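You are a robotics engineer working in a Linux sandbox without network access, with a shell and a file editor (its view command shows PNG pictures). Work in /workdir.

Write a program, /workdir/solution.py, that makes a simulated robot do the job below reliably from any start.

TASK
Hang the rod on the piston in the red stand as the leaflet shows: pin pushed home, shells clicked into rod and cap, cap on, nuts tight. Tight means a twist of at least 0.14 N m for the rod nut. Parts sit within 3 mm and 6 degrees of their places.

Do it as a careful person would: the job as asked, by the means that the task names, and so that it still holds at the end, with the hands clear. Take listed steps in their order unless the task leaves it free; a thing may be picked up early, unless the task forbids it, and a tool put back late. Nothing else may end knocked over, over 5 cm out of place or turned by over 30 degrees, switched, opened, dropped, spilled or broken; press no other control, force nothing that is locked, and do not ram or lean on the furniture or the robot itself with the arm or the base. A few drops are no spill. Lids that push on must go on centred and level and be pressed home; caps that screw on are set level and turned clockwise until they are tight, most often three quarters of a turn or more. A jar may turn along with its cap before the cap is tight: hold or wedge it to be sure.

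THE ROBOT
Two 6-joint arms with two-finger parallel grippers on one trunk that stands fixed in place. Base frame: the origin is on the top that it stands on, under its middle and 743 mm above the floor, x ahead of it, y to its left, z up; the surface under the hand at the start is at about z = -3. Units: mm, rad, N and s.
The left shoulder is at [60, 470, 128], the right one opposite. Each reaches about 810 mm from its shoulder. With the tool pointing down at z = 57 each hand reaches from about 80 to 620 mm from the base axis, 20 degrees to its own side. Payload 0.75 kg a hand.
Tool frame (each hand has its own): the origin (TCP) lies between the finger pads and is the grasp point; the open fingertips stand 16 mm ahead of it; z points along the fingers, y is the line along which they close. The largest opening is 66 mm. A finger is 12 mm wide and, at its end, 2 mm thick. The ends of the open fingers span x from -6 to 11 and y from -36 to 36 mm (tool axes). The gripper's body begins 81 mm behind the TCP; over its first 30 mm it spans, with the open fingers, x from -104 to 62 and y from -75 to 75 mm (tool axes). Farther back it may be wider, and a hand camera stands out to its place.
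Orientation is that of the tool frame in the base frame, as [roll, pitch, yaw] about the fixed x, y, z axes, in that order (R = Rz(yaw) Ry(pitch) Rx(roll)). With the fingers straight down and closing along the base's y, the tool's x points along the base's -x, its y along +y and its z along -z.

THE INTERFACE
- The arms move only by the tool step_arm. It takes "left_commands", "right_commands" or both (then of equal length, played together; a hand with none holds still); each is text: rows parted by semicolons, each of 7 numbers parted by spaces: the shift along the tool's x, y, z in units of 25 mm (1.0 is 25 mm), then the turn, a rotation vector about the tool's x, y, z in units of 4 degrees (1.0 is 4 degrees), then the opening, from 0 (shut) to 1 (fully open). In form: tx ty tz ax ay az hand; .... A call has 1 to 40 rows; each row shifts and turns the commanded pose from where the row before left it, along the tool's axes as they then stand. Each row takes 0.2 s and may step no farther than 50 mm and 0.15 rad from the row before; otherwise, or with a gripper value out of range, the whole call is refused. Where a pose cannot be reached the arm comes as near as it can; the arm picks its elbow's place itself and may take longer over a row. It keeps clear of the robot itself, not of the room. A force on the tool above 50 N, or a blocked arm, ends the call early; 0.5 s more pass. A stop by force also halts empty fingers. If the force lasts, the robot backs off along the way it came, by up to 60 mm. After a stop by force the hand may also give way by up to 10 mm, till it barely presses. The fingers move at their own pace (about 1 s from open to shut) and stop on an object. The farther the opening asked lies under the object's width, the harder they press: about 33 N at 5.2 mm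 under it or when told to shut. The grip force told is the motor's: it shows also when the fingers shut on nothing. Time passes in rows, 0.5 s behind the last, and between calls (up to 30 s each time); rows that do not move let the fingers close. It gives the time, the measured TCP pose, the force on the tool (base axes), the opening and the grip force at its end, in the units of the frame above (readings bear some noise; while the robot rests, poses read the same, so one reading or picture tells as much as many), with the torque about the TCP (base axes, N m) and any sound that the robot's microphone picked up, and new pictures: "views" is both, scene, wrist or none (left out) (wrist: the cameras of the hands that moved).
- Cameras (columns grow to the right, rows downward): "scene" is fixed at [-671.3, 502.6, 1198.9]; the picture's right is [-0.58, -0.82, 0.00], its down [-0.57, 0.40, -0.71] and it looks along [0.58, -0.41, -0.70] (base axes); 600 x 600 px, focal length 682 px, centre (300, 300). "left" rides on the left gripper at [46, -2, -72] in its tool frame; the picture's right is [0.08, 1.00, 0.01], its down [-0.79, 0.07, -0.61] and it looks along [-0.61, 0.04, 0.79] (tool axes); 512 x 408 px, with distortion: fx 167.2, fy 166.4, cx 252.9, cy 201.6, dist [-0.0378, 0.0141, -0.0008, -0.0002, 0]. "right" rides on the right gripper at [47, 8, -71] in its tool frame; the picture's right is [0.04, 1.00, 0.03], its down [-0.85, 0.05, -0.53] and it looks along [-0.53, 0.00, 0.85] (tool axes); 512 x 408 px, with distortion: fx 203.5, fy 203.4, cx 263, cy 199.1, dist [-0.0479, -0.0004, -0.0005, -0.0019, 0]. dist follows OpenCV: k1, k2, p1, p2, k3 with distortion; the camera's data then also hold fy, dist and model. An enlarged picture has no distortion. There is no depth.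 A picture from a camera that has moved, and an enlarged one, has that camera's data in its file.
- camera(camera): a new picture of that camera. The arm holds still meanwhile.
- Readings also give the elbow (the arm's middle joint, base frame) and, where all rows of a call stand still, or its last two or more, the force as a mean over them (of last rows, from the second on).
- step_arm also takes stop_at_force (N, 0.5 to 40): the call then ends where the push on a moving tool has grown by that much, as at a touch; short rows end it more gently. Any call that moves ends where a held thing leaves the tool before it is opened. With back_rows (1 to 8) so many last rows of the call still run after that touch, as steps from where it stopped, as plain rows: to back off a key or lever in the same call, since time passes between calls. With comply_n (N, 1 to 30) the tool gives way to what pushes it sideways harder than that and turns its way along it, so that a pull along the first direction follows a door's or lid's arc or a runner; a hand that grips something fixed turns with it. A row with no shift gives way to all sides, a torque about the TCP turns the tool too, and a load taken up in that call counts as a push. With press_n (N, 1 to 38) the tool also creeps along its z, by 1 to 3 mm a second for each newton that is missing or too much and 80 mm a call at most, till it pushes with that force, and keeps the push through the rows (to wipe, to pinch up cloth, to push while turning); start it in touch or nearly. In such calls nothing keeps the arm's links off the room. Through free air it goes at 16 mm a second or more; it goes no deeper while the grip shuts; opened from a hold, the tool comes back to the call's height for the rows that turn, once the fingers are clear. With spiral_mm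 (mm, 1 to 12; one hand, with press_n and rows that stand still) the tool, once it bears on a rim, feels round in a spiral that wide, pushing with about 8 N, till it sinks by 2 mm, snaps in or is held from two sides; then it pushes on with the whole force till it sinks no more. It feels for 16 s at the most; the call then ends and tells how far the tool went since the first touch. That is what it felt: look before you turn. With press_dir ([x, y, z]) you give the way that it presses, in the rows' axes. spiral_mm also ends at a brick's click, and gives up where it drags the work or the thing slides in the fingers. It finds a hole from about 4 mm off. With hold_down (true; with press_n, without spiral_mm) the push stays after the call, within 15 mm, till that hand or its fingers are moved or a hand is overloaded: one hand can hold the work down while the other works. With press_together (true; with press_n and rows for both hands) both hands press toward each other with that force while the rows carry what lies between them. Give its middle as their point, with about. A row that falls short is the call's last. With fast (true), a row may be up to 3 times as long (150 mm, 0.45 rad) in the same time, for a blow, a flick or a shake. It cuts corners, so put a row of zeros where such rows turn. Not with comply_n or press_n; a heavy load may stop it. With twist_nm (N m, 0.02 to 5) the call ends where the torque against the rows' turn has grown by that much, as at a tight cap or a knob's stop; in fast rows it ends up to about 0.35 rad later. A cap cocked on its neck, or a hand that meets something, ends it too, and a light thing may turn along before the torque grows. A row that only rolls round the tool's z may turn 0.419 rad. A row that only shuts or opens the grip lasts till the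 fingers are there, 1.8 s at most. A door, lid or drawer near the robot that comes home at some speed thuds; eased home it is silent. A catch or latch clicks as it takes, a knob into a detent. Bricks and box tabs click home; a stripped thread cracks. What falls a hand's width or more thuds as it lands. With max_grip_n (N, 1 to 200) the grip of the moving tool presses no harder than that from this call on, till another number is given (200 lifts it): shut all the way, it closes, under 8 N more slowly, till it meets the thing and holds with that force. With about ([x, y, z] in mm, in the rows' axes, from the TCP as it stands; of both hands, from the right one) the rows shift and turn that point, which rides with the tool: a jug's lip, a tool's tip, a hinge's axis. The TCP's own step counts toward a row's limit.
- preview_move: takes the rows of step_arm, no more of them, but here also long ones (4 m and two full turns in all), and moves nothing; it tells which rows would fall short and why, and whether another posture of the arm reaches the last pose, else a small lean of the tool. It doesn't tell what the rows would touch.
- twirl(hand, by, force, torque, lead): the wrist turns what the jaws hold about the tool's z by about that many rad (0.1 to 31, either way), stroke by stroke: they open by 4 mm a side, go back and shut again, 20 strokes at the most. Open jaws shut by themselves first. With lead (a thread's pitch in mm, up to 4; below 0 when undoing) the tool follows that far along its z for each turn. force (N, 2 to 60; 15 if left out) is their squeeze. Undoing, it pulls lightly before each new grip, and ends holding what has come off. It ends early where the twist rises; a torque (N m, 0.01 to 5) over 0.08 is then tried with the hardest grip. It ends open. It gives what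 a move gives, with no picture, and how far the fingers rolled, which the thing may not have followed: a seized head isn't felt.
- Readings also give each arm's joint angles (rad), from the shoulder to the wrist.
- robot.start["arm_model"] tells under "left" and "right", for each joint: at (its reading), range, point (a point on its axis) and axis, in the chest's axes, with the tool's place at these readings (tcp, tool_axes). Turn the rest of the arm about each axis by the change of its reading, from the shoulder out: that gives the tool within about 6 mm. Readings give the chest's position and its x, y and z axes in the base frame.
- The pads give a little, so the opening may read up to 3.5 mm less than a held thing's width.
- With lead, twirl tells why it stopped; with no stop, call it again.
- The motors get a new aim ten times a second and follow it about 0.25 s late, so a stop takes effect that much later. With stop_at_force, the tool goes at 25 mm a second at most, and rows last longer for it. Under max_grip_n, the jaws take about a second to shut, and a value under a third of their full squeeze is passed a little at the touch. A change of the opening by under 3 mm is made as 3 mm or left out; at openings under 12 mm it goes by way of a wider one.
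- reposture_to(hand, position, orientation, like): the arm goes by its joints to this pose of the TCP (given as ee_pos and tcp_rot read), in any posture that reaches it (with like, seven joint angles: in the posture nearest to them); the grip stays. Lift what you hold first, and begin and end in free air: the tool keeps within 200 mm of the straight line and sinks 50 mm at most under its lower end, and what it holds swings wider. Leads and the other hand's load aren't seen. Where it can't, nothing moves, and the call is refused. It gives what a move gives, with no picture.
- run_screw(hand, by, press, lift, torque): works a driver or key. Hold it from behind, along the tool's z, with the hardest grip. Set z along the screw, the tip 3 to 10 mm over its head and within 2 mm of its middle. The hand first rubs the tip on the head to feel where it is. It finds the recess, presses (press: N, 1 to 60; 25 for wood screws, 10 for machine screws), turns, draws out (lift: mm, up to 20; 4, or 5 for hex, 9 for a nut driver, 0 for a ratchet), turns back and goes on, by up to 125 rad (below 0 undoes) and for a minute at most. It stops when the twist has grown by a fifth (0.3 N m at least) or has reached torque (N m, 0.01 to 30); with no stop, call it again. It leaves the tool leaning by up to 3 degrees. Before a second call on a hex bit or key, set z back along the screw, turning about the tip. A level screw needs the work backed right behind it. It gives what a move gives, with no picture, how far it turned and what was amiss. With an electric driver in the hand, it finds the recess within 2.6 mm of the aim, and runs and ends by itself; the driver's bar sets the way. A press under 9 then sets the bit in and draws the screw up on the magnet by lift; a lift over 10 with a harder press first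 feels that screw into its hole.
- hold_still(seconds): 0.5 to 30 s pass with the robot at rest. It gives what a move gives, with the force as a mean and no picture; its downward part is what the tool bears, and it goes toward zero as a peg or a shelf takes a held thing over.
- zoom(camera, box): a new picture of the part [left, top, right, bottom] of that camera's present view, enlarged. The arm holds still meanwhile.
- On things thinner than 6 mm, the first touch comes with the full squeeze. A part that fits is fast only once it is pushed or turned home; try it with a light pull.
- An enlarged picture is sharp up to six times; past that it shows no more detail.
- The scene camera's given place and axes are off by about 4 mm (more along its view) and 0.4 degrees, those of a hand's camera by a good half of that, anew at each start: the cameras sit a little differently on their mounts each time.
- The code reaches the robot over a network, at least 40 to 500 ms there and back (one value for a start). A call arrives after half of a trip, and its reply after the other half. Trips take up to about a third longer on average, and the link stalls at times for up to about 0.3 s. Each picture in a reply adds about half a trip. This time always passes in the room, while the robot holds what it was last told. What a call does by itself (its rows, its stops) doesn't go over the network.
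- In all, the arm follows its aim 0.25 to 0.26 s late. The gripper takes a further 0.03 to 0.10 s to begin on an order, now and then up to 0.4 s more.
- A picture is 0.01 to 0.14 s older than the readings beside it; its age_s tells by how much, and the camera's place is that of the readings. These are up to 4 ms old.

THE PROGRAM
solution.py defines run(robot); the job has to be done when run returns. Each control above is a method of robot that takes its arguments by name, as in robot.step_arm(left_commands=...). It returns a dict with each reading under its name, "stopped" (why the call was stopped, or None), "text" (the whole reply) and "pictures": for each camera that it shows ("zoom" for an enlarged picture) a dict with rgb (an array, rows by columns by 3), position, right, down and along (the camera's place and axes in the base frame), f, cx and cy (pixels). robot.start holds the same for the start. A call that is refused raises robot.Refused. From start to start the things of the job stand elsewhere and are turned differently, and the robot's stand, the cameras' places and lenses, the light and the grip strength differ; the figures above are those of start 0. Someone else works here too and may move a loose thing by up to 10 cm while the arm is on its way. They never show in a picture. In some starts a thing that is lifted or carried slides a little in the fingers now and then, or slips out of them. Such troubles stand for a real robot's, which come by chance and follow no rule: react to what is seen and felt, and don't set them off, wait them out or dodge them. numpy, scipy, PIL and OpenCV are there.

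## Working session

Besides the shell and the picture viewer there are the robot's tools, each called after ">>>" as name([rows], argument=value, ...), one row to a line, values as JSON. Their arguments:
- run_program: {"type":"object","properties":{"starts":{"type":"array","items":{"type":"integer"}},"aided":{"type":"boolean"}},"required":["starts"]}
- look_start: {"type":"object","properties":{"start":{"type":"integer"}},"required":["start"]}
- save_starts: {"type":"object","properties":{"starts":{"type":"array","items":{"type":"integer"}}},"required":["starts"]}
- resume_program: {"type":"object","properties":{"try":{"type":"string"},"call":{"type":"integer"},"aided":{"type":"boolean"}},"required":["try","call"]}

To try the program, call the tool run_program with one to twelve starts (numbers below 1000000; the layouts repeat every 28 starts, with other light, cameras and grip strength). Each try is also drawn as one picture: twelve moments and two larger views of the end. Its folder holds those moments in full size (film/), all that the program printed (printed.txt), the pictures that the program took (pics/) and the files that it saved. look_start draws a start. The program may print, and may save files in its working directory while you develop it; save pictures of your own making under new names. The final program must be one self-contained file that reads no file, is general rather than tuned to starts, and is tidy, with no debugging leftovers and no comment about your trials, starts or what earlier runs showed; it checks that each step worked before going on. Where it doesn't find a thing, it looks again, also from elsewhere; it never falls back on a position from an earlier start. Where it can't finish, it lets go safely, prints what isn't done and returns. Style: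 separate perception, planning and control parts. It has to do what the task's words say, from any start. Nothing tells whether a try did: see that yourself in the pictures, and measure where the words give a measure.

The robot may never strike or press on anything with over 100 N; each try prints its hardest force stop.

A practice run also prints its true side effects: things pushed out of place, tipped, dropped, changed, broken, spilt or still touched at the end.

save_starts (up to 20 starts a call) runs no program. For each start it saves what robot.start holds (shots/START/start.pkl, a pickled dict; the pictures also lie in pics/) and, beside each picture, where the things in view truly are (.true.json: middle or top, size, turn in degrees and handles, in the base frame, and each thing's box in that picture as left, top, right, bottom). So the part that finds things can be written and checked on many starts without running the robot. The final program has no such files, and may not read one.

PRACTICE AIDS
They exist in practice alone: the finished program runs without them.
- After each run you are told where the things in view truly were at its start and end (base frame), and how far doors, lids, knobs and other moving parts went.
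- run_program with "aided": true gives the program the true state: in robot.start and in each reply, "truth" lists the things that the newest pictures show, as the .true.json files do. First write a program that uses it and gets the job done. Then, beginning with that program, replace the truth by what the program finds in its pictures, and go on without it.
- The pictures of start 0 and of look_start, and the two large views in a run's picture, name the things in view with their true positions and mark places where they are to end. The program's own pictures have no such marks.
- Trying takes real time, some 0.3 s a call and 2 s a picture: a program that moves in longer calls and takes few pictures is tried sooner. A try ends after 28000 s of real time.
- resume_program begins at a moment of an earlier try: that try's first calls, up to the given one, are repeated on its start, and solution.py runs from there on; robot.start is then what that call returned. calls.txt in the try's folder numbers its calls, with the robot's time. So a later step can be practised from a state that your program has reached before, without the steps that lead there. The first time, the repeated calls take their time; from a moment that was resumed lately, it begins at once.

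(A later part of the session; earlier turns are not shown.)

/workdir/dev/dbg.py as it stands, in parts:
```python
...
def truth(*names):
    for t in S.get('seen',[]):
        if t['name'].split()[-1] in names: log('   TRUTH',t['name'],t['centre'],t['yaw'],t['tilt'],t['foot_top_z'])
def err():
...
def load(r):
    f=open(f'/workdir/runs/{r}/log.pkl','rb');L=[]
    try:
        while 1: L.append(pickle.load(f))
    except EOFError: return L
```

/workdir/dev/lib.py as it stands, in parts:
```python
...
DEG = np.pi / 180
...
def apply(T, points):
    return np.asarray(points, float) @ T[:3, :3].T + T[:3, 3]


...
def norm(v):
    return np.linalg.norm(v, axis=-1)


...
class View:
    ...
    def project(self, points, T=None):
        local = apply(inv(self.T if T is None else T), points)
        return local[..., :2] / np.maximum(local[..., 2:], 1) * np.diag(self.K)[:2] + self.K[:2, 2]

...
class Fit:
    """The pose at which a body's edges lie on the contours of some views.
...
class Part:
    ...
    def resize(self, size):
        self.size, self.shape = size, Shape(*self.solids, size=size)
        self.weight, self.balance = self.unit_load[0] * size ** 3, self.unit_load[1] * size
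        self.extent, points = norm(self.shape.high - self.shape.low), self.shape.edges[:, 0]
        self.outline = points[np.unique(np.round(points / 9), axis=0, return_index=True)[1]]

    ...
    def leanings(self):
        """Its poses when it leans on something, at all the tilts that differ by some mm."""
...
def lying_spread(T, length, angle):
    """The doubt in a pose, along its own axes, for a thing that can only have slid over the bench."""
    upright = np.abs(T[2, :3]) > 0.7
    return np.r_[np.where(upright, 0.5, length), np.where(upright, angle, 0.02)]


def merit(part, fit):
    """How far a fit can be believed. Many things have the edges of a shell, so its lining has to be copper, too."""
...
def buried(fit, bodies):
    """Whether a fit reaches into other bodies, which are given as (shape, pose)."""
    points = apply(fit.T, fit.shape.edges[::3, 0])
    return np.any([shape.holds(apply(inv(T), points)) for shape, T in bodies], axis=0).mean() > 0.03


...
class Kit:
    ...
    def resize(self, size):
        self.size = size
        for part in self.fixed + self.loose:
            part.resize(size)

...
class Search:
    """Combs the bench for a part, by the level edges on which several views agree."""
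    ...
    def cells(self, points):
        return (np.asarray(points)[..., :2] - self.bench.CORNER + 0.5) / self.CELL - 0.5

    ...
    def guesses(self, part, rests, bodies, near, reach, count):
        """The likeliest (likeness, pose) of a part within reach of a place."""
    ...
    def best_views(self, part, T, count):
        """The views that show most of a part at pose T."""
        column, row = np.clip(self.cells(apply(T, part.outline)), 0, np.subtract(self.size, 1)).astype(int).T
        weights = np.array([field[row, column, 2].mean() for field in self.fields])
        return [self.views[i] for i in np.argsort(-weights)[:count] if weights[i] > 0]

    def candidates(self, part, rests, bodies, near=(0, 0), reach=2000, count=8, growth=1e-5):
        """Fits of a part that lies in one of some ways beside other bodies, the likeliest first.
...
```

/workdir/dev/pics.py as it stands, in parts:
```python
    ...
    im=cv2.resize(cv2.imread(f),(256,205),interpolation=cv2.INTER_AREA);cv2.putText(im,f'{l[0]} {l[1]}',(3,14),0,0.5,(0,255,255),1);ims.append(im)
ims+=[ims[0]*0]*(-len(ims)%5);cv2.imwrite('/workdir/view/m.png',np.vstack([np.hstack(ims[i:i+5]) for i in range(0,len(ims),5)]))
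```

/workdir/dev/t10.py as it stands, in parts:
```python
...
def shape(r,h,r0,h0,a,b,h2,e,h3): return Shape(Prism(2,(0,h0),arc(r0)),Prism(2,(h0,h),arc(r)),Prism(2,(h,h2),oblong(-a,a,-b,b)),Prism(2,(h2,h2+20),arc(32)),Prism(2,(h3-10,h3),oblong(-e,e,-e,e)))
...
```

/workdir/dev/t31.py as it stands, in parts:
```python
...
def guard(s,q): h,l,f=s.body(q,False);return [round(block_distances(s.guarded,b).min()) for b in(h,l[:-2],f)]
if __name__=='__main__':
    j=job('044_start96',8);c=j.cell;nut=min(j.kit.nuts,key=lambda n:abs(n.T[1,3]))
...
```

>>> run_program(starts=[232,236,245,226,224,227,228,241], aided=true)

```text
start 232: the program ran to its end; ended at 565 s after 254 calls; force stops 0; side effects: none; picture: runs/056_start232/film.png
truly, at the start (base frame, mm): studded rod middle [190.0, 206.0, 9.0], turned -158.0 degrees; wrist pin middle [183.0, 337.0, 20.0], turned -93.0 degrees; rod cap middle [381.0, -97.0, 14.0], turned 54.0 degrees; bearing shell middle [293.0, -30.0, 9.0], turned 142.0 degrees; bearing shell middle [325.0, -209.0, 9.0], turned -150.0 degrees; rod nut middle [278.0, 62.0, 4.0], turned 160.0 degrees; rod nut middle [350.0, -361.0, 4.0], turned 126.0 degrees; bare piston middle [176.0, 16.0, 37.0], turned 177.0 degrees; leaflet middle [513.0, 197.0, 133.0], turned -85.0 degrees
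truly, at the end (base frame, mm): studded rod middle [235.0, 171.0, 9.0], turned 9.0 degrees; wrist pin middle [175.0, 307.0, 10.0], turned -27.0 degrees; rod cap middle [41.0, 78.0, 14.0], turned 134.0 degrees; bearing shell middle [336.0, -142.0, 8.0], turned 131.0 degrees; bearing shell middle [73.0, -225.0, 8.0], turned -130.0 degrees; rod nut middle [278.0, 62.0, 4.0], turned 160.0 degrees; rod nut middle [350.0, -361.0, 4.0], turned 126.0 degrees; leaflet middle [513.0, 197.0, 133.0], turned -85.0 degrees

start 236: the program ran to its end; ended at 594 s after 253 calls; force stops 0; side effects: wj rod was dropped, not set down; wj rod cap was dropped, not set down; picture: runs/056_start236/film.png
truly, at the start (base frame, mm): studded rod middle [108.0, 177.0, 7.0], turned 161.0 degrees; wrist pin middle [179.0, 332.0, 19.0], turned -92.0 degrees; rod cap middle [336.0, -87.0, 12.0], turned 36.0 degrees; bearing shell middle [188.0, -305.0, 8.0], turned -2.0 degrees; bearing shell middle [202.0, -424.0, 8.0], turned -110.0 degrees; rod nut middle [47.0, -100.0, 2.0], turned -5.0 degrees; rod nut middle [77.0, -7.0, 2.0], turned -94.0 degrees; leaflet middle [377.0, 218.0, 121.0], turned -81.0 degrees; bare piston middle [176.0, 11.0, 37.0], turned 178.0 degrees
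truly, at the end (base frame, mm): studded rod middle [66.0, 195.0, 7.0], turned 26.0 degrees; wrist pin middle [183.0, 303.0, 6.0], turned -93.0 degrees; rod cap middle [83.0, 11.0, 13.0], turned -122.0 degrees; bearing shell middle [433.0, -36.0, 8.0], turned -137.0 degrees; bearing shell middle [135.0, -205.0, 9.0], turned -101.0 degrees; rod nut middle [47.0, -100.0, 2.0], turned -5.0 degrees; rod nut middle [86.0, -15.0, 2.0], turned 71.0 degrees; leaflet middle [377.0, 218.0, 121.0], turned -81.0 degrees

start 245: the program ran to its end; ended at 595 s after 287 calls; force stops 0; side effects: wj rod is still touched; picture: runs/056_start245/film.png
truly, at the start (base frame, mm): studded rod middle [29.0, 153.0, 2.0], turned -160.0 degrees; wrist pin middle [97.0, 254.0, 13.0], turned -85.0 degrees; rod cap middle [234.0, -127.0, 7.0], turned -156.0 degrees; bearing shell middle [92.0, -162.0, 1.0], turned -69.0 degrees; bearing shell middle [190.0, -329.0, 3.0], turned 158.0 degrees; rod nut middle [203.0, -443.0, -2.0], turned -146.0 degrees; rod nut middle [405.0, -236.0, -2.0], turned 54.0 degrees; leaflet middle [423.0, 158.0, 120.0], turned -79.0 degrees; bare piston middle [133.0, -64.0, 29.0], turned -175.0 degrees; lead chart middle [708.0, 285.0, 120.0], turned 95.0 degrees
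truly, at the end (base frame, mm): studded rod middle [101.0, -3.0, 38.0], turned -73.0 degrees; wrist pin middle [101.0, 265.0, 5.0], turned -166.0 degrees; rod cap middle [-60.0, -74.0, 2.0], turned 96.0 degrees; bearing shell middle [208.0, -137.0, 3.0], turned 3.0 degrees; bearing shell middle [242.0, -40.0, 3.0], turned 117.0 degrees; rod nut middle [203.0, -443.0, -2.0], turned -146.0 degrees; rod nut middle [405.0, -236.0, -2.0], turned 54.0 degrees; leaflet middle [423.0, 158.0, 120.0], turned -79.0 degrees

start 226: the program ran to its end; ended at 635 s after 252 calls; force stops 0; side effects: none; picture: runs/056_start226/film.png
truly, at the start (base frame, mm): studded rod middle [232.0, 227.0, 9.0], turned 171.0 degrees; wrist pin middle [160.0, 341.0, 20.0], turned -89.0 degrees; rod cap middle [13.0, -347.0, 14.0], turned -55.0 degrees; bearing shell middle [341.0, -205.0, 10.0], turned -123.0 degrees; bearing shell middle [275.0, -347.0, 10.0], turned -71.0 degrees; rod nut middle [284.0, -129.0, 5.0], turned -60.0 degrees; rod nut middle [183.0, -190.0, 5.0], turned -60.0 degrees; leaflet middle [460.0, 301.0, 124.0], turned -81.0 degrees
truly, at the end (base frame, mm): studded rod middle [275.0, -27.0, 14.0], turned -160.0 degrees; wrist pin middle [165.0, 406.0, 8.0], turned 115.0 degrees; rod cap middle [420.0, 54.0, 9.0], turned 43.0 degrees; bearing shell middle [-15.0, -282.0, 8.0], turned 105.0 degrees; bearing shell middle [150.0, -229.0, 11.0], turned -62.0 degrees; rod nut middle [284.0, -129.0, 5.0], turned -60.0 degrees; rod nut middle [183.0, -190.0, 5.0], turned -60.0 degrees; leaflet middle [461.0, 302.0, 124.0], turned -81.0 degrees

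start 224: the program ran to its end; ended at 571 s after 263 calls; force stops 0; side effects: none; picture: runs/056_start224/film.png
truly, at the start (base frame, mm): studded rod middle [190.0, 132.0, 7.0], turned 131.0 degrees; wrist pin middle [155.0, 298.0, 18.0], turned -90.0 degrees; rod cap middle [-4.0, -275.0, 12.0], turned -58.0 degrees; bearing shell middle [296.0, -198.0, 8.0], turned -27.0 degrees; bearing shell middle [288.0, -338.0, 8.0], turned 75.0 degrees; rod nut middle [154.0, -131.0, 3.0], turned 136.0 degrees; rod nut middle [46.0, -130.0, 3.0], turned 110.0 degrees; leaflet middle [465.0, 301.0, 127.0], turned -75.0 degrees; bare piston middle [162.0, -22.0, 35.0], turned 180.0 degrees; lead chart middle [766.0, 273.0, 126.0], turned 90.0 degrees
truly, at the end (base frame, mm): studded rod middle [289.0, -3.0, 7.0], turned -110.0 degrees; wrist pin middle [231.0, 394.0, 6.0], turned -45.0 degrees; rod cap middle [72.0, 39.0, 7.0], turned 26.0 degrees; bearing shell middle [-11.0, -365.0, 6.0], turned 94.0 degrees; bearing shell middle [223.0, -286.0, 8.0], turned 39.0 degrees; rod nut middle [154.0, -131.0, 3.0], turned 136.0 degrees; rod nut middle [46.0, -130.0, 3.0], turned 110.0 degrees; leaflet middle [465.0, 301.0, 127.0], turned -75.0 degrees

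start 227: the program ran to its end; ended at 543 s after 239 calls; force stops 0; side effects: none; picture: runs/056_start227/film.png
truly, at the start (base frame, mm): studded rod middle [194.0, 216.0, 3.0], turned 156.0 degrees; wrist pin middle [200.0, 351.0, 14.0], turned -96.0 degrees; rod cap middle [306.0, 60.0, 8.0], turned -49.0 degrees; bearing shell middle [130.0, -106.0, 3.0], turned -64.0 degrees; bearing shell middle [64.0, -335.0, 3.0], turned -61.0 degrees; rod nut middle [249.0, -233.0, -2.0], turned 5.0 degrees; rod nut middle [199.0, -255.0, -2.0], turned -21.0 degrees; bare piston middle [178.0, 32.0, 31.0], turned 174.0 degrees; leaflet middle [513.0, 347.0, 117.0], turned -90.0 degrees
truly, at the end (base frame, mm): studded rod middle [88.0, -69.0, 3.0], turned -80.0 degrees; wrist pin middle [328.0, 334.0, 2.0], turned -95.0 degrees; rod cap middle [262.0, 99.0, 10.0], turned 174.0 degrees; bearing shell middle [151.0, 132.0, 1.0], turned 11.0 degrees; bearing shell middle [156.0, -237.0, 3.0], turned 158.0 degrees; rod nut middle [249.0, -233.0, -2.0], turned 5.0 degrees; rod nut middle [199.0, -255.0, -2.0], turned -21.0 degrees; leaflet middle [513.0, 347.0, 117.0], turned -90.0 degrees

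start 228: the program ran to its end; ended at 618 s after 260 calls; force stops 0; side effects: none; picture: runs/056_start228/film.png
truly, at the start (base frame, mm): studded rod middle [174.0, 174.0, 10.0], turned 167.0 degrees; wrist pin middle [183.0, 308.0, 21.0], turned -92.0 degrees; rod cap middle [302.0, 42.0, 15.0], turned -147.0 degrees; bearing shell middle [179.0, -243.0, 11.0], turned 28.0 degrees; bearing shell middle [172.0, -330.0, 11.0], turned -123.0 degrees; rod nut middle [346.0, -216.0, 5.0], turned 68.0 degrees; rod nut middle [244.0, -318.0, 5.0], turned 40.0 degrees; bare piston middle [181.0, -12.0, 38.0], turned 178.0 degrees; leaflet middle [495.0, 219.0, 133.0], turned -91.0 degrees
truly, at the end (base frame, mm): studded rod middle [266.0, -48.0, 16.0], turned 167.0 degrees; wrist pin middle [179.0, 266.0, 11.0], turned 169.0 degrees; rod cap middle [31.0, 83.0, 10.0], turned 81.0 degrees; bearing shell middle [82.0, -236.0, 9.0], turned -30.0 degrees; bearing shell middle [367.0, 47.0, 9.0], turned -28.0 degrees; rod nut middle [346.0, -216.0, 5.0], turned 68.0 degrees; rod nut middle [244.0, -318.0, 5.0], turned 40.0 degrees; leaflet middle [495.0, 219.0, 133.0], turned -91.0 degrees

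start 241: the program ran to its end; ended at 489 s after 225 calls; force stops 0; side effects: none; picture: runs/056_start241/film.png
truly, at the start (base frame, mm): studded rod middle [223.0, 173.0, 6.0], turned -143.0 degrees; wrist pin middle [127.0, 301.0, 17.0], turned -86.0 degrees; rod cap middle [49.0, -142.0, 11.0], turned -39.0 degrees; bearing shell middle [244.0, -94.0, 7.0], turned -10.0 degrees; bearing shell middle [311.0, -39.0, 7.0], turned 29.0 degrees; rod nut middle [304.0, -100.0, 1.0], turned 80.0 degrees; rod nut middle [334.0, -123.0, 1.0], turned -29.0 degrees; leaflet middle [433.0, 293.0, 128.0], turned -89.0 degrees; bare piston middle [157.0, -18.0, 33.0], turned -176.0 degrees
truly, at the end (base frame, mm): studded rod middle [271.0, 47.0, 6.0], turned -85.0 degrees; wrist pin middle [122.0, 356.0, 5.0], turned 135.0 degrees; rod cap middle [310.0, -54.0, 6.0], turned -70.0 degrees; bearing shell middle [307.0, -82.0, 7.0], turned -72.0 degrees; bearing shell middle [25.0, -115.0, 7.0], turned 101.0 degrees; rod nut middle [306.0, -103.0, 1.0], turned 92.0 degrees; rod nut middle [334.0, -123.0, 1.0], turned -29.0 degrees; leaflet middle [433.0, 293.0, 128.0], turned -89.0 degrees
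```

```bash
cd /workdir; grep -h ERROR runs/056_start*/out.txt | cut -c1-160; cat > dev/t34.py <<'P'
from dbg import *
ims=[]
for f in sorted(glob.glob('/workdir/runs/056_start*/drop*.pkl')):
    bench,views,zoom,bodies,part,place,t=pickle.load(open(f,'rb'));n=f[-13:-10]+'/'+f[-5]
    if t['tilt']%90>3 and t['tilt']%90<87 or t['foot_top_z'][0]>bench.z+7:
        print(n,part.name,t['centre'],t['tilt'],t['foot_top_z'],round(bench.z),round(norm(t['centre']-place)),len(views),len(zoom))
        for v in (zoom[0],zoom[-1]):
            im=cv2.resize(v.rgb[...,::-1],(200,160),interpolation=cv2.INTER_AREA);cv2.putText(im,n,(3,14),0,0.5,(0,255,255),1);ims.append(im)
ims+=[ims[0]*0]*(-len(ims)%6);cv2.imwrite('/workdir/view/m.png',np.vstack([np.hstack(ims[i:i+6]) for i in range(0,len(ims),6)]))
P
cd dev; PYTHONPATH=.:$PYTHONPATH python3 t34.py
```

```text
[121 297s c117] ERROR Failed('the left arm stopped: stopped in row 6 (left hand): the held thing left the tool; the commanded pose is now the measured one') che
[72 196s c118] ERROR Failed('the shell is not where it should be') measure:794 < sight:2341 < approach:2365 < pick:2371 < drop:10 < run:21
[80 207s c110] ERROR TypeError("'NoneType' object is not subscriptable") apply:66 < middle:729 < drop:13 < run:21
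226/0 shell [150.0, -229.0, 11.0] 95 [-1.0, 22.0] 1 13 5 2
226/4 rod [275.0, -27.0, 14.0] 96 [-5.0, 33.0] 1 45 5 2
227/2 shell [316.0, 70.0, 6.0] 121 [-8.0, 20.0] -7 17 5 2
227/3 cap [262.0, 99.0, 10.0] 94 [-9.0, 30.0] -7 42 5 2
228/1 pin [179.0, 266.0, 11.0] 86 [-2.0, 23.0] 1 25 5 2
228/2 shell [295.0, 40.0, 19.0] 10 [4.0, 34.0] 1 22 5 2
232/1 pin [175.0, 307.0, 10.0] 85 [-5.0, 26.0] -2 31 5 2
236/0 shell [135.0, -205.0, 9.0] 96 [-4.0, 22.0] -4 24 5 2
236/3 cap [83.0, 11.0, 13.0] 7 [-8.0, 34.0] -4 39 5 2
241/2 shell [32.0, -117.0, 7.0] 4 [-6.0, 19.0] -3 26 5 2
245/4 rod [101.0, -3.0, 38.0] 64 [-21.0, 97.0] -8 63 5 3
```

View /workdir/view/m.png

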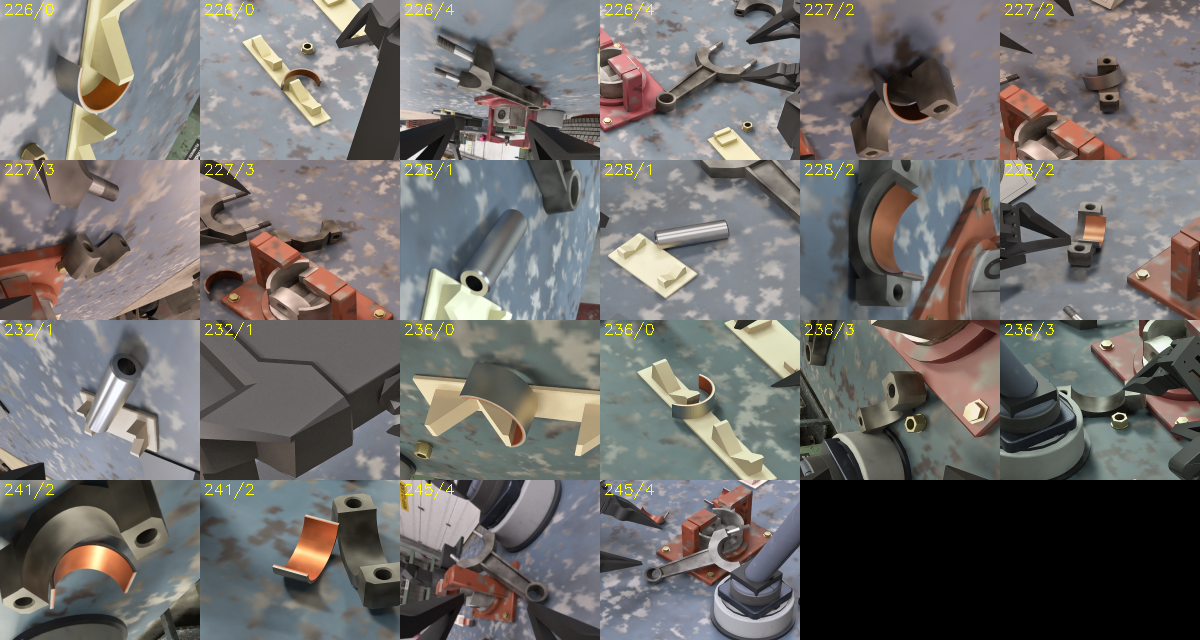

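```bash
cd /workdir; cat > dev/t35.py <<'P'
from dbg import *
def test(part,views,T):
    fit=Fit(part.shape,views,T,np.maximum(lying_spread(T,2,6/part.extent),np.repeat([1,0.08],3)),0.6)
    return Fit(part.shape,views,fit.T,np.repeat([1,0.05],3),0.6)
def one(f):
    bench,views,zoom,bodies,part,place,t=pickle.load(open(f,'rb'));n=f[-13:-10]+'/'+f[-5]
    s=Search(bench,views);out='%s %-5s t%3d'%(n,part.name,t['tilt'])
    for ways in [part.ways()]+([part.leanings()] if 'L' in sys.argv else []):
        t0=time.process_time();fits=s.candidates(part,ways,bodies,place,150,12)
        d=[norm(apply(x.T,part.shape.middle)-t['centre']) for x in fits];good=[i for i,x in enumerate(d) if x<14]
        out+=' | %2.0fs'%(time.process_time()-t0)
        if good: i=good[0];c=test(part,zoom,fits[i].T);out+=' #%d d%2.0f m%.2f c%.2f t%3.0f b%d'%(i,d[i],merit(part,fits[i]),merit(part,c),np.arccos(c.T[2,2])/DEG,buried(c,bodies))
        else: out+=' MISS'+' '*22
        out+=' false %.2f'%max(merit(part,x) for x,e in zip(fits,d) if e>=14)
    return out
if __name__=='__main__':
    from multiprocessing import Pool
    F=sorted(glob.glob('/workdir/runs/05[6-9]_start*/drop*.pkl'));sel=[a for a in sys.argv[1:] if '/' in a]
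    with Pool(2) as p:
        for o in p.imap(one,[f for f in F if not sel or f[-13:-10]+'/'+f[-5] in sel]): print(o,flush=True)
P
cd dev; OMP_NUM_THREADS=1 OPENBLAS_NUM_THREADS=1 PYTHONPATH=.:$PYTHONPATH timeout 570 python3 t35.py L
```

```text
224/0 shell t  0 |  3s #0 d 7 m0.46 c0.64 t  0 b0 false 0.18 |  5s #0 d 7 m0.46 c0.64 t  0 b0 false 0.16
224/1 pin   t 90 |  3s #0 d 2 m0.30 c0.58 t  0 b0 false 0.25 |  3s #0 d 2 m0.30 c0.59 t 79 b0 false 0.24
224/2 shell t 90 |  3s #0 d 7 m0.43 c0.53 t 90 b1 false 0.24 |  5s #0 d 7 m0.39 c0.53 t 90 b1 false 0.23
224/3 cap   t 90 |  5s #0 d 4 m0.44 c0.51 t 90 b0 false 0.18 |  9s #0 d 4 m0.34 c0.51 t 90 b0 false 0.19
224/4 rod   t 90 |  5s #0 d 5 m0.42 c0.51 t 90 b0 false 0.17 | 18s #0 d 5 m0.42 c0.51 t 90 b0 false 0.13
226/0 shell t 95 |  3s #0 d 3 m0.40 c0.58 t 95 b0 false 0.21 |  4s #0 d 3 m0.44 c0.58 t 95 b0 false 0.09
226/1 pin   t 90 |  4s #0 d 4 m0.37 c0.54 t  1 b1 false 0.34 |  3s #0 d 4 m0.37 c0.54 t 79 b1 false 0.21multiprocessing.pool.RemoteTraceback: 
"""
Traceback (most recent call last):
  File "/workdir/dev/t35.py", line 14, in one
    out+=' false %.2f'%max(merit(part,x) for x,e in zip(fits,d) if e>=14)
                       ~~~^^^^^^^^^^^^^^^^^^^^^^^^^^^^^^^^^^^^^^^^^^^^^^^
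ValueError: max() iterable argument is empty
"""

The above exception was the direct cause of the following exception:

Traceback (most recent call last):
  File "/workdir/dev/t35.py", line 20, in <module>
    for o in p.imap(one,[f for f in F if not sel or f[-13:-10]+'/'+f[-5] in sel]): print(o,flush=True)
             ~~~~~~^^^^^^^^^^^^^^^^^^^^^^^^^^^^^^^^^^^^^^^^^^^^^^^^^^^^^^^^^^^^^^
ValueError: max() iterable argument is empty
```

```bash
cd /workdir/dev; sed -i 's/max(merit(part,x) for x,e in zip(fits,d) if e>=14)/max([merit(part,x) for x,e in zip(fits,d) if e>=14]+[0])/' t35.py; OMP_NUM_THREADS=1 OPENBLAS_NUM_THREADS=1 PYTHONPATH=.:$PYTHONPATH timeout 570 python3 t35.py L | tail -n +8
```

```text
226/2 shell t 90 |  3s #0 d 3 m0.52 c0.64 t 90 b0 false 0.34 |  5s #0 d 3 m0.51 c0.64 t 90 b0 false 0.00
226/3 cap   t 90 |  4s MISS                       false 0.41 |  8s MISS                       false 0.27
226/4 rod   t 96 |  5s #0 d 4 m0.36 c0.54 t 96 b0 false 0.15 | 17s #0 d 3 m0.47 c0.54 t 96 b0 false 0.22
227/0 shell t  3 |  3s #0 d 4 m0.46 c0.63 t  3 b0 false 0.22 |  5s #0 d 5 m0.42 c0.63 t  3 b0 false 0.14
227/2 shell t121 |  3s #3 d 9 m0.13 c0.10 t176 b1 false 0.14 |  5s #0 d11 m0.21 c0.16 t 84 b0 false 0.22
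227/3 cap   t 94 |  5s MISS                       false 0.23 |  8s MISS                       false 0.20
227/4 rod   t 90 |  6s #0 d 5 m0.50 c0.54 t 90 b0 false 0.16 | 18s #0 d 5 m0.51 c0.54 t 90 b0 false 0.16
228/0 shell t 90 |  3s #0 d12 m0.45 c0.60 t 90 b0 false 0.28 |  5s #0 d12 m0.45 c0.60 t 90 b0 false 0.19
228/1 pin   t 86 |  3s #1 d12 m0.27 c0.61 t  4 b0 false 0.27 |  3s #0 d12 m0.27 c0.60 t 76 b0 false 0.24
228/2 shell t 10 |  3s MISS                       false 0.11 |  5s MISS                       false 0.07
228/3 cap   t 90 |  5s #0 d12 m0.43 c0.52 t 90 b0 false 0.16 |  9s #0 d12 m0.43 c0.52 t 90 b0 false 0.24
228/4 rod   t 88 |  5s #0 d13 m0.25 c0.57 t 88 b0 false 0.14 | 16s #0 d12 m0.44 c0.57 t 88 b0 false 0.17
232/0 shell t 90 |  3s #0 d 1 m0.43 c0.53 t 90 b0 false 0.24 |  6s #0 d 2 m0.42 c0.53 t 90 b0 false 0.00
232/1 pin   t 85 |  3s #0 d 2 m0.39 c0.64 t  5 b0 false 0.25 |  4s #0 d 2 m0.39 c0.62 t 78 b0 false 0.24
232/2 shell t 90 |  3s #0 d 2 m0.46 c0.57 t 90 b0 false 0.30 |  5s #0 d 2 m0.45 c0.57 t 90 b0 false 0.00
232/3 cap   t180 |  4s #0 d 0 m0.51 c0.47 t180 b0 false 0.31 |  9s #0 d 0 m0.50 c0.47 t180 b0 false 0.17
232/4 rod   t 90 |  5s #0 d 2 m0.50 c0.45 t 90 b0 false 0.18 | 17s #0 d 2 m0.50 c0.45 t 90 b0 false 0.22
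236/0 shell t 96 |  3s #0 d 1 m0.49 c0.61 t 96 b0 false 0.26 |  5s #0 d 1 m0.48 c0.61 t 96 b0 false 0.19
236/1 pin   t 90 |  3s #1 d 2 m0.33 c0.53 t  0 b0 false 0.45 |  3s #0 d 2 m0.33 c0.53 t 77 b0 false 0.24
236/2 shell t  0 |  3s #0 d 2 m0.46 c0.60 t  1 b0 false 0.13 |  5s #0 d 2 m0.46 c0.60 t  1 b0 false 0.11
236/3 cap   t  7 |  5s #0 d 2 m0.54 c0.54 t  7 b0 false 0.24 |  9s #0 d 2 m0.54 c0.54 t  7 b0 false 0.16
236/4 rod   t 90 |  4s MISS                       false 0.17 | 15s MISS                       false 0.15
241/1 pin   t 90 |  3s #0 d 2 m0.46 c0.58 t  1 b1 false 0.28 |  3s #0 d 2 m0.46 c0.58 t 79 b1 false 0.25
241/2 shell t  4 |  3s #0 d 4 m0.50 c0.64 t  4 b0 false 0.16 |  5s #0 d 4 m0.50 c0.64 t  4 b0 false 0.28
241/3 cap   t 90 |  4s #0 d 3 m0.45 c0.52 t 90 b0 false 0.17 |  8s #0 d 3 m0.41 c0.52 t 90 b0 false 0.17
241/4 rod   t 90 |  5s #0 d 2 m0.48 c0.56 t 90 b1 false 0.15 | 17s #0 d 3 m0.48 c0.56 t 90 b1 false 0.16
245/1 pin   t 90 |  3s #5 d 3 m0.30 c0.63 t  0 b0 false 0.27 |  3s #1 d 4 m0.22 c0.39 t 12 b0 false 0.30
245/2 shell t  0 |  2s #0 d 3 m0.41 c0.58 t  0 b0 false 0.21 |  4s #0 d 3 m0.41 c0.58 t  0 b0 false 0.22
245/3 cap   t 90 |  4s #0 d 3 m0.41 c0.52 t 90 b0 false 0.34 |  7s #0 d 4 m0.37 c0.52 t 90 b0 false 0.23
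245/4 rod   t 64 |  5s MISS                       false 0.14 | 16s #0 d 2 m0.33 c0.49 t 64 b0 false 0.10
```

```bash
cd /workdir/dev; cat > t36.py <<'P'
from t35 import *
ims=[]
for n in sys.argv[1:]:
    bench,views,zoom,bodies,part,place,t=pickle.load(open(f'/workdir/runs/056_start{n[:3]}/drop{n[-1]}.pkl','rb'))
    s=Search(bench,views);fits=s.candidates(part,part.ways(),bodies,place,150,12);print(n,t['centre'],place,bench.z)
    for x in fits[:3]:
        c=test(part,zoom,x.T)
        print('  ',apply(x.T,part.shape.middle).round(),x.T[2,:3],'%.2f %.2f'%(merit(part,x),merit(part,c)),[(sh.high-sh.low).round() for sh,T in bodies if buried(c,[(sh,T)])])
    for v in views:
        u,w=v.project(np.array(t['centre'])).astype(int);im=cv2.getRectSubPix(v.rgb[...,::-1].copy(),(120,100),(int(u),int(w)));ims.append(cv2.resize(im,None,fx=2,fy=2))
cv2.imwrite('/workdir/view/m.png',np.vstack([np.hstack(ims[i:i+5]) for i in range(0,len(ims),5)]))
P
PYTHONPATH=.:$PYTHONPATH python3 t36.py 226/3 227/3 236/4 241/4 236/1 241/1; grep -n "ARM_BASE\|def robot_blocks" -A0 ../src/*; sed -n '/def robot_blocks/,/^$/p' ../src/22_space.py
```

```text
226/3 [420.0, 54.0, 9.0] [225.11  70.5    0.55] 0.5505389411847625
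   [133. -39.  45.] [ 0.    1.   -0.01] 0.16 0.00 []
   [134. -62.  35.] [-0.01  1.   -0.01] 0.12 0.00 []
   [176.  27.  36.] [ 0.03  1.   -0.03] 0.41 0.00 [array([102., 139., 101.])]
227/3 [262.0, 99.0, 10.0] [225.14  88.13  -6.61] -6.608300990963741
   [217. 115.  33.] [0.04 1.   0.01] 0.18 0.14 []
   [178. 220.  44.] [-0.03  1.    0.  ] 0.11 0.34 [array([ 23.,  77., 173.])]
   [159. 125.   4.] [-1.    0.01 -0.  ] 0.12 0.20 []
236/4 [66.0, 195.0, 7.0] [106.53  29.51  -4.33] -4.327711789066498
   [  4. 164.   8.] [-1.    0.02 -0.  ] 0.12 0.17 []
   [120.  76.  19.] [-1.    0.01 -0.  ] 0.08 0.11 [array([115., 157., 114.])]
   [38. 98.  8.] [-1.   -0.01  0.01] 0.09 0.28 [array([111., 111., 102.])]
241/4 [271.0, 47.0, 6.0] [222.67  29.57  -3.36] -3.3582600445842754
   [272.  49.   7.] [-1.   -0.   -0.01] 0.48 0.56 [array([20., 74., 30.])]
   [277.  -2.   6.] [-1.   -0.01 -0.01] 0.15 0.15 []
   [302. -87.   7.] [-1.    0.   -0.01] 0.15 0.25 []
236/1 [177.0, 219.0, 6.0] [182.34 312.12  -4.33] -4.327711789066498
   [ 35. 198.  40.] [-1.    0.01  0.  ] 0.45 0.00 []
   [176. 221.   5.] [-0.  0.  1.] 0.33 0.53 []
   [ 35. 323.   5.] [-0.01  0.    1.  ] 0.25 0.00 []
241/1 [122.0, 356.0, 5.0] [144.72 309.37  -3.36] -3.3582600445842754
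   [121. 356.   6.] [0.01 0.   1.  ] 0.46 0.58 [array([300., 200.,  80.])]
   [108. 343.   6.] [0. 0. 1.] 0.17 0.16 []
   [ 38. 337.   5.] [-0.03  0.    1.  ] 0.15 0.13 []
../src/13_parts.py:112:ARM_BASE = Shape(box_solid((-200, -100, -20), (100, 100, 60)))
--
../src/22_space.py:17:def robot_blocks(foot, shoulders):
--
../src/33_scout.py:13:                + [(ARM_BASE, shift([*arm.kin.shoulder[:2], 0])) for arm in cell.arms])
def robot_blocks(foot, shoulders):
    """The mast, whose foot has the given pose, and the arms' bases."""
    blocks = [block(foot, (0, 0, -20), (0, 0, 45), 50), block(foot, (-29, -29, 0), (29, 29, 65), 5),
              block(foot, (0, 0, 0), (0, 0, 102), 32), block(foot @ MAST_POSE, (0, 0, 0), (0, 0, 800), 18)]
    for x, y, _ in shoulders:
        at = shift([x, y, 0])
        blocks += [block(at, (-20, -7, 0), (12, 7, 84), 98), block(at, (0, 0, 0), (0, 0, 97), 92),
                   block(at, (0, 0, 0), (0, 0, 160), 55), block(at, (-200, -105, -20), (105, 105, 12))]
    return blocks
```

View /workdir/view/m.png

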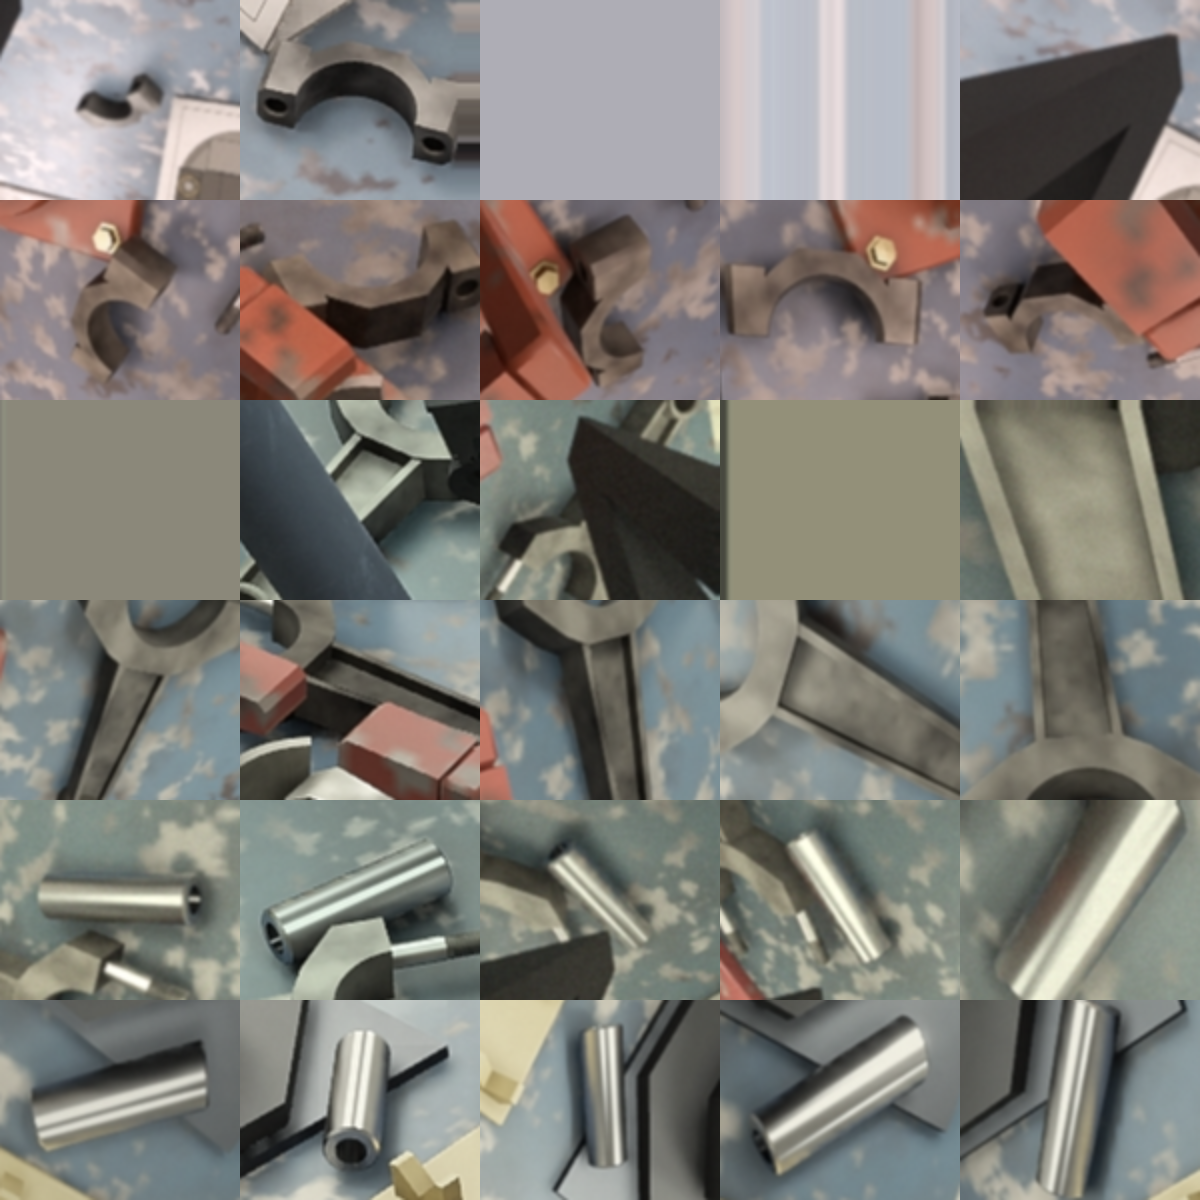

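```bash
cd /workdir/dev; cat > t37.py <<'P'
from t35 import *
n=sys.argv[1]
bench,views,zoom,bodies,part,place,t=pickle.load(open(f'/workdir/runs/056_start{n[:3]}/drop{n[-1]}.pkl','rb'))
s=Search(bench,views)
print([(round(l,2),apply(T,part.shape.middle).round()) for l,T in s.guesses(part,part.ways(),bodies,place,150,12)])
for b in (bodies,[]):
  for ways in (part.ways()[::2],part.leanings()):
    for l,T in s.guesses(part,ways,b,np.array(t['centre']),15,3):
        f=Fit(part.shape,s.best_views(part,T,5),T,np.r_[np.maximum(lying_spread(T,2.5,.06),[1,1,1,.08,.08,.08])],.5);c=test(part,zoom,f.T)
        print(round(l,2),apply(T,part.shape.middle).round(),T[2,:3],'%.2f %.2f'%(f.score,c.score),c.T[2,:3],[(sh.high-sh.low).round() for sh,T in bodies if buried(c,[(sh,T)])])
print([((sh.high-sh.low).round(),apply(T,sh.middle).round()) for sh,T in bodies if norm(apply(T,sh.middle)-t['centre'])<90])
x,y=s.cells(np.array(t['centre'])).astype(int)
cv2.imwrite('/workdir/view/m.png',np.vstack([np.hstack([cv2.resize((g(f[y-40:y+40,x-40:x+40])*255/max(f[...,2].max(),1e-6)).astype(np.uint8),None,fx=2.5,fy=2.5) for f in s.fields]) for g in (lambda f:norm(f[...,:2]),lambda f:f[...,2])]))
P
PYTHONPATH=.:$PYTHONPATH python3 t37.py 227/3
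```

```text
[(0.36, array([156., 228.,  44.])), (0.32, array([180., 218.,  21.])), (0.32, array([192., 212.,  32.])), (0.3, array([178., 218.,  44.])), (0.3, array([150.,  80.,  44.])), (0.3, array([172., 222.,  32.])), (0.3, array([216., 114.,  32.])), (0.3, array([200., 208.,  44.])), (0.29, array([158., 228.,  21.])), (0.29, array([158., 126.,   4.])), (0.29, array([162., 226.,  21.])), (0.29, array([128.,  20.,  21.]))]
0.25 [266.  94.   4.] [-1.  0.  0.] 0.24 0.19 [-1.    0.02  0.01] []
0.21 [254. 108.   9.] [-0.  0. -1.] 0.13 0.09 [ 0.04 -0.11 -0.99] []
0.2 [256.  98.   9.] [0. 0. 1.] 0.14 0.10 [-0.07 -0.1   0.99] []
0.31 [266.  94.  14.] [ 0.93 -0.17 -0.32] 0.46 0.47 [ 0.98 -0.19 -0.07] []
0.29 [266.  94.  12.] [-0.92 -0.08 -0.39] 0.46 0.47 [-0.98  0.19 -0.07] []
0.27 [266.  94.  14.] [-0.96  0.3  -0.  ] 0.46 0.47 [-0.98  0.19 -0.07] []
0.25 [266.  94.   4.] [-1.  0.  0.] 0.24 0.19 [-1.    0.02  0.01] []
0.21 [254. 108.   9.] [-0.  0. -1.] 0.13 0.09 [ 0.04 -0.11 -0.99] []
0.2 [256.  98.   9.] [0. 0. 1.] 0.14 0.10 [-0.07 -0.1   0.99] []
0.31 [266.  94.  14.] [ 0.93 -0.17 -0.32] 0.46 0.47 [ 0.98 -0.19 -0.07] []
0.29 [266.  94.  12.] [-0.92 -0.08 -0.39] 0.46 0.47 [-0.98  0.19 -0.07] []
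0.27 [266.  94.  14.] [-0.96  0.3  -0.  ] 0.46 0.47 [-0.98  0.19 -0.07] []
[(array([19., 46., 23.]), array([316.,  70.,   6.]))]
```

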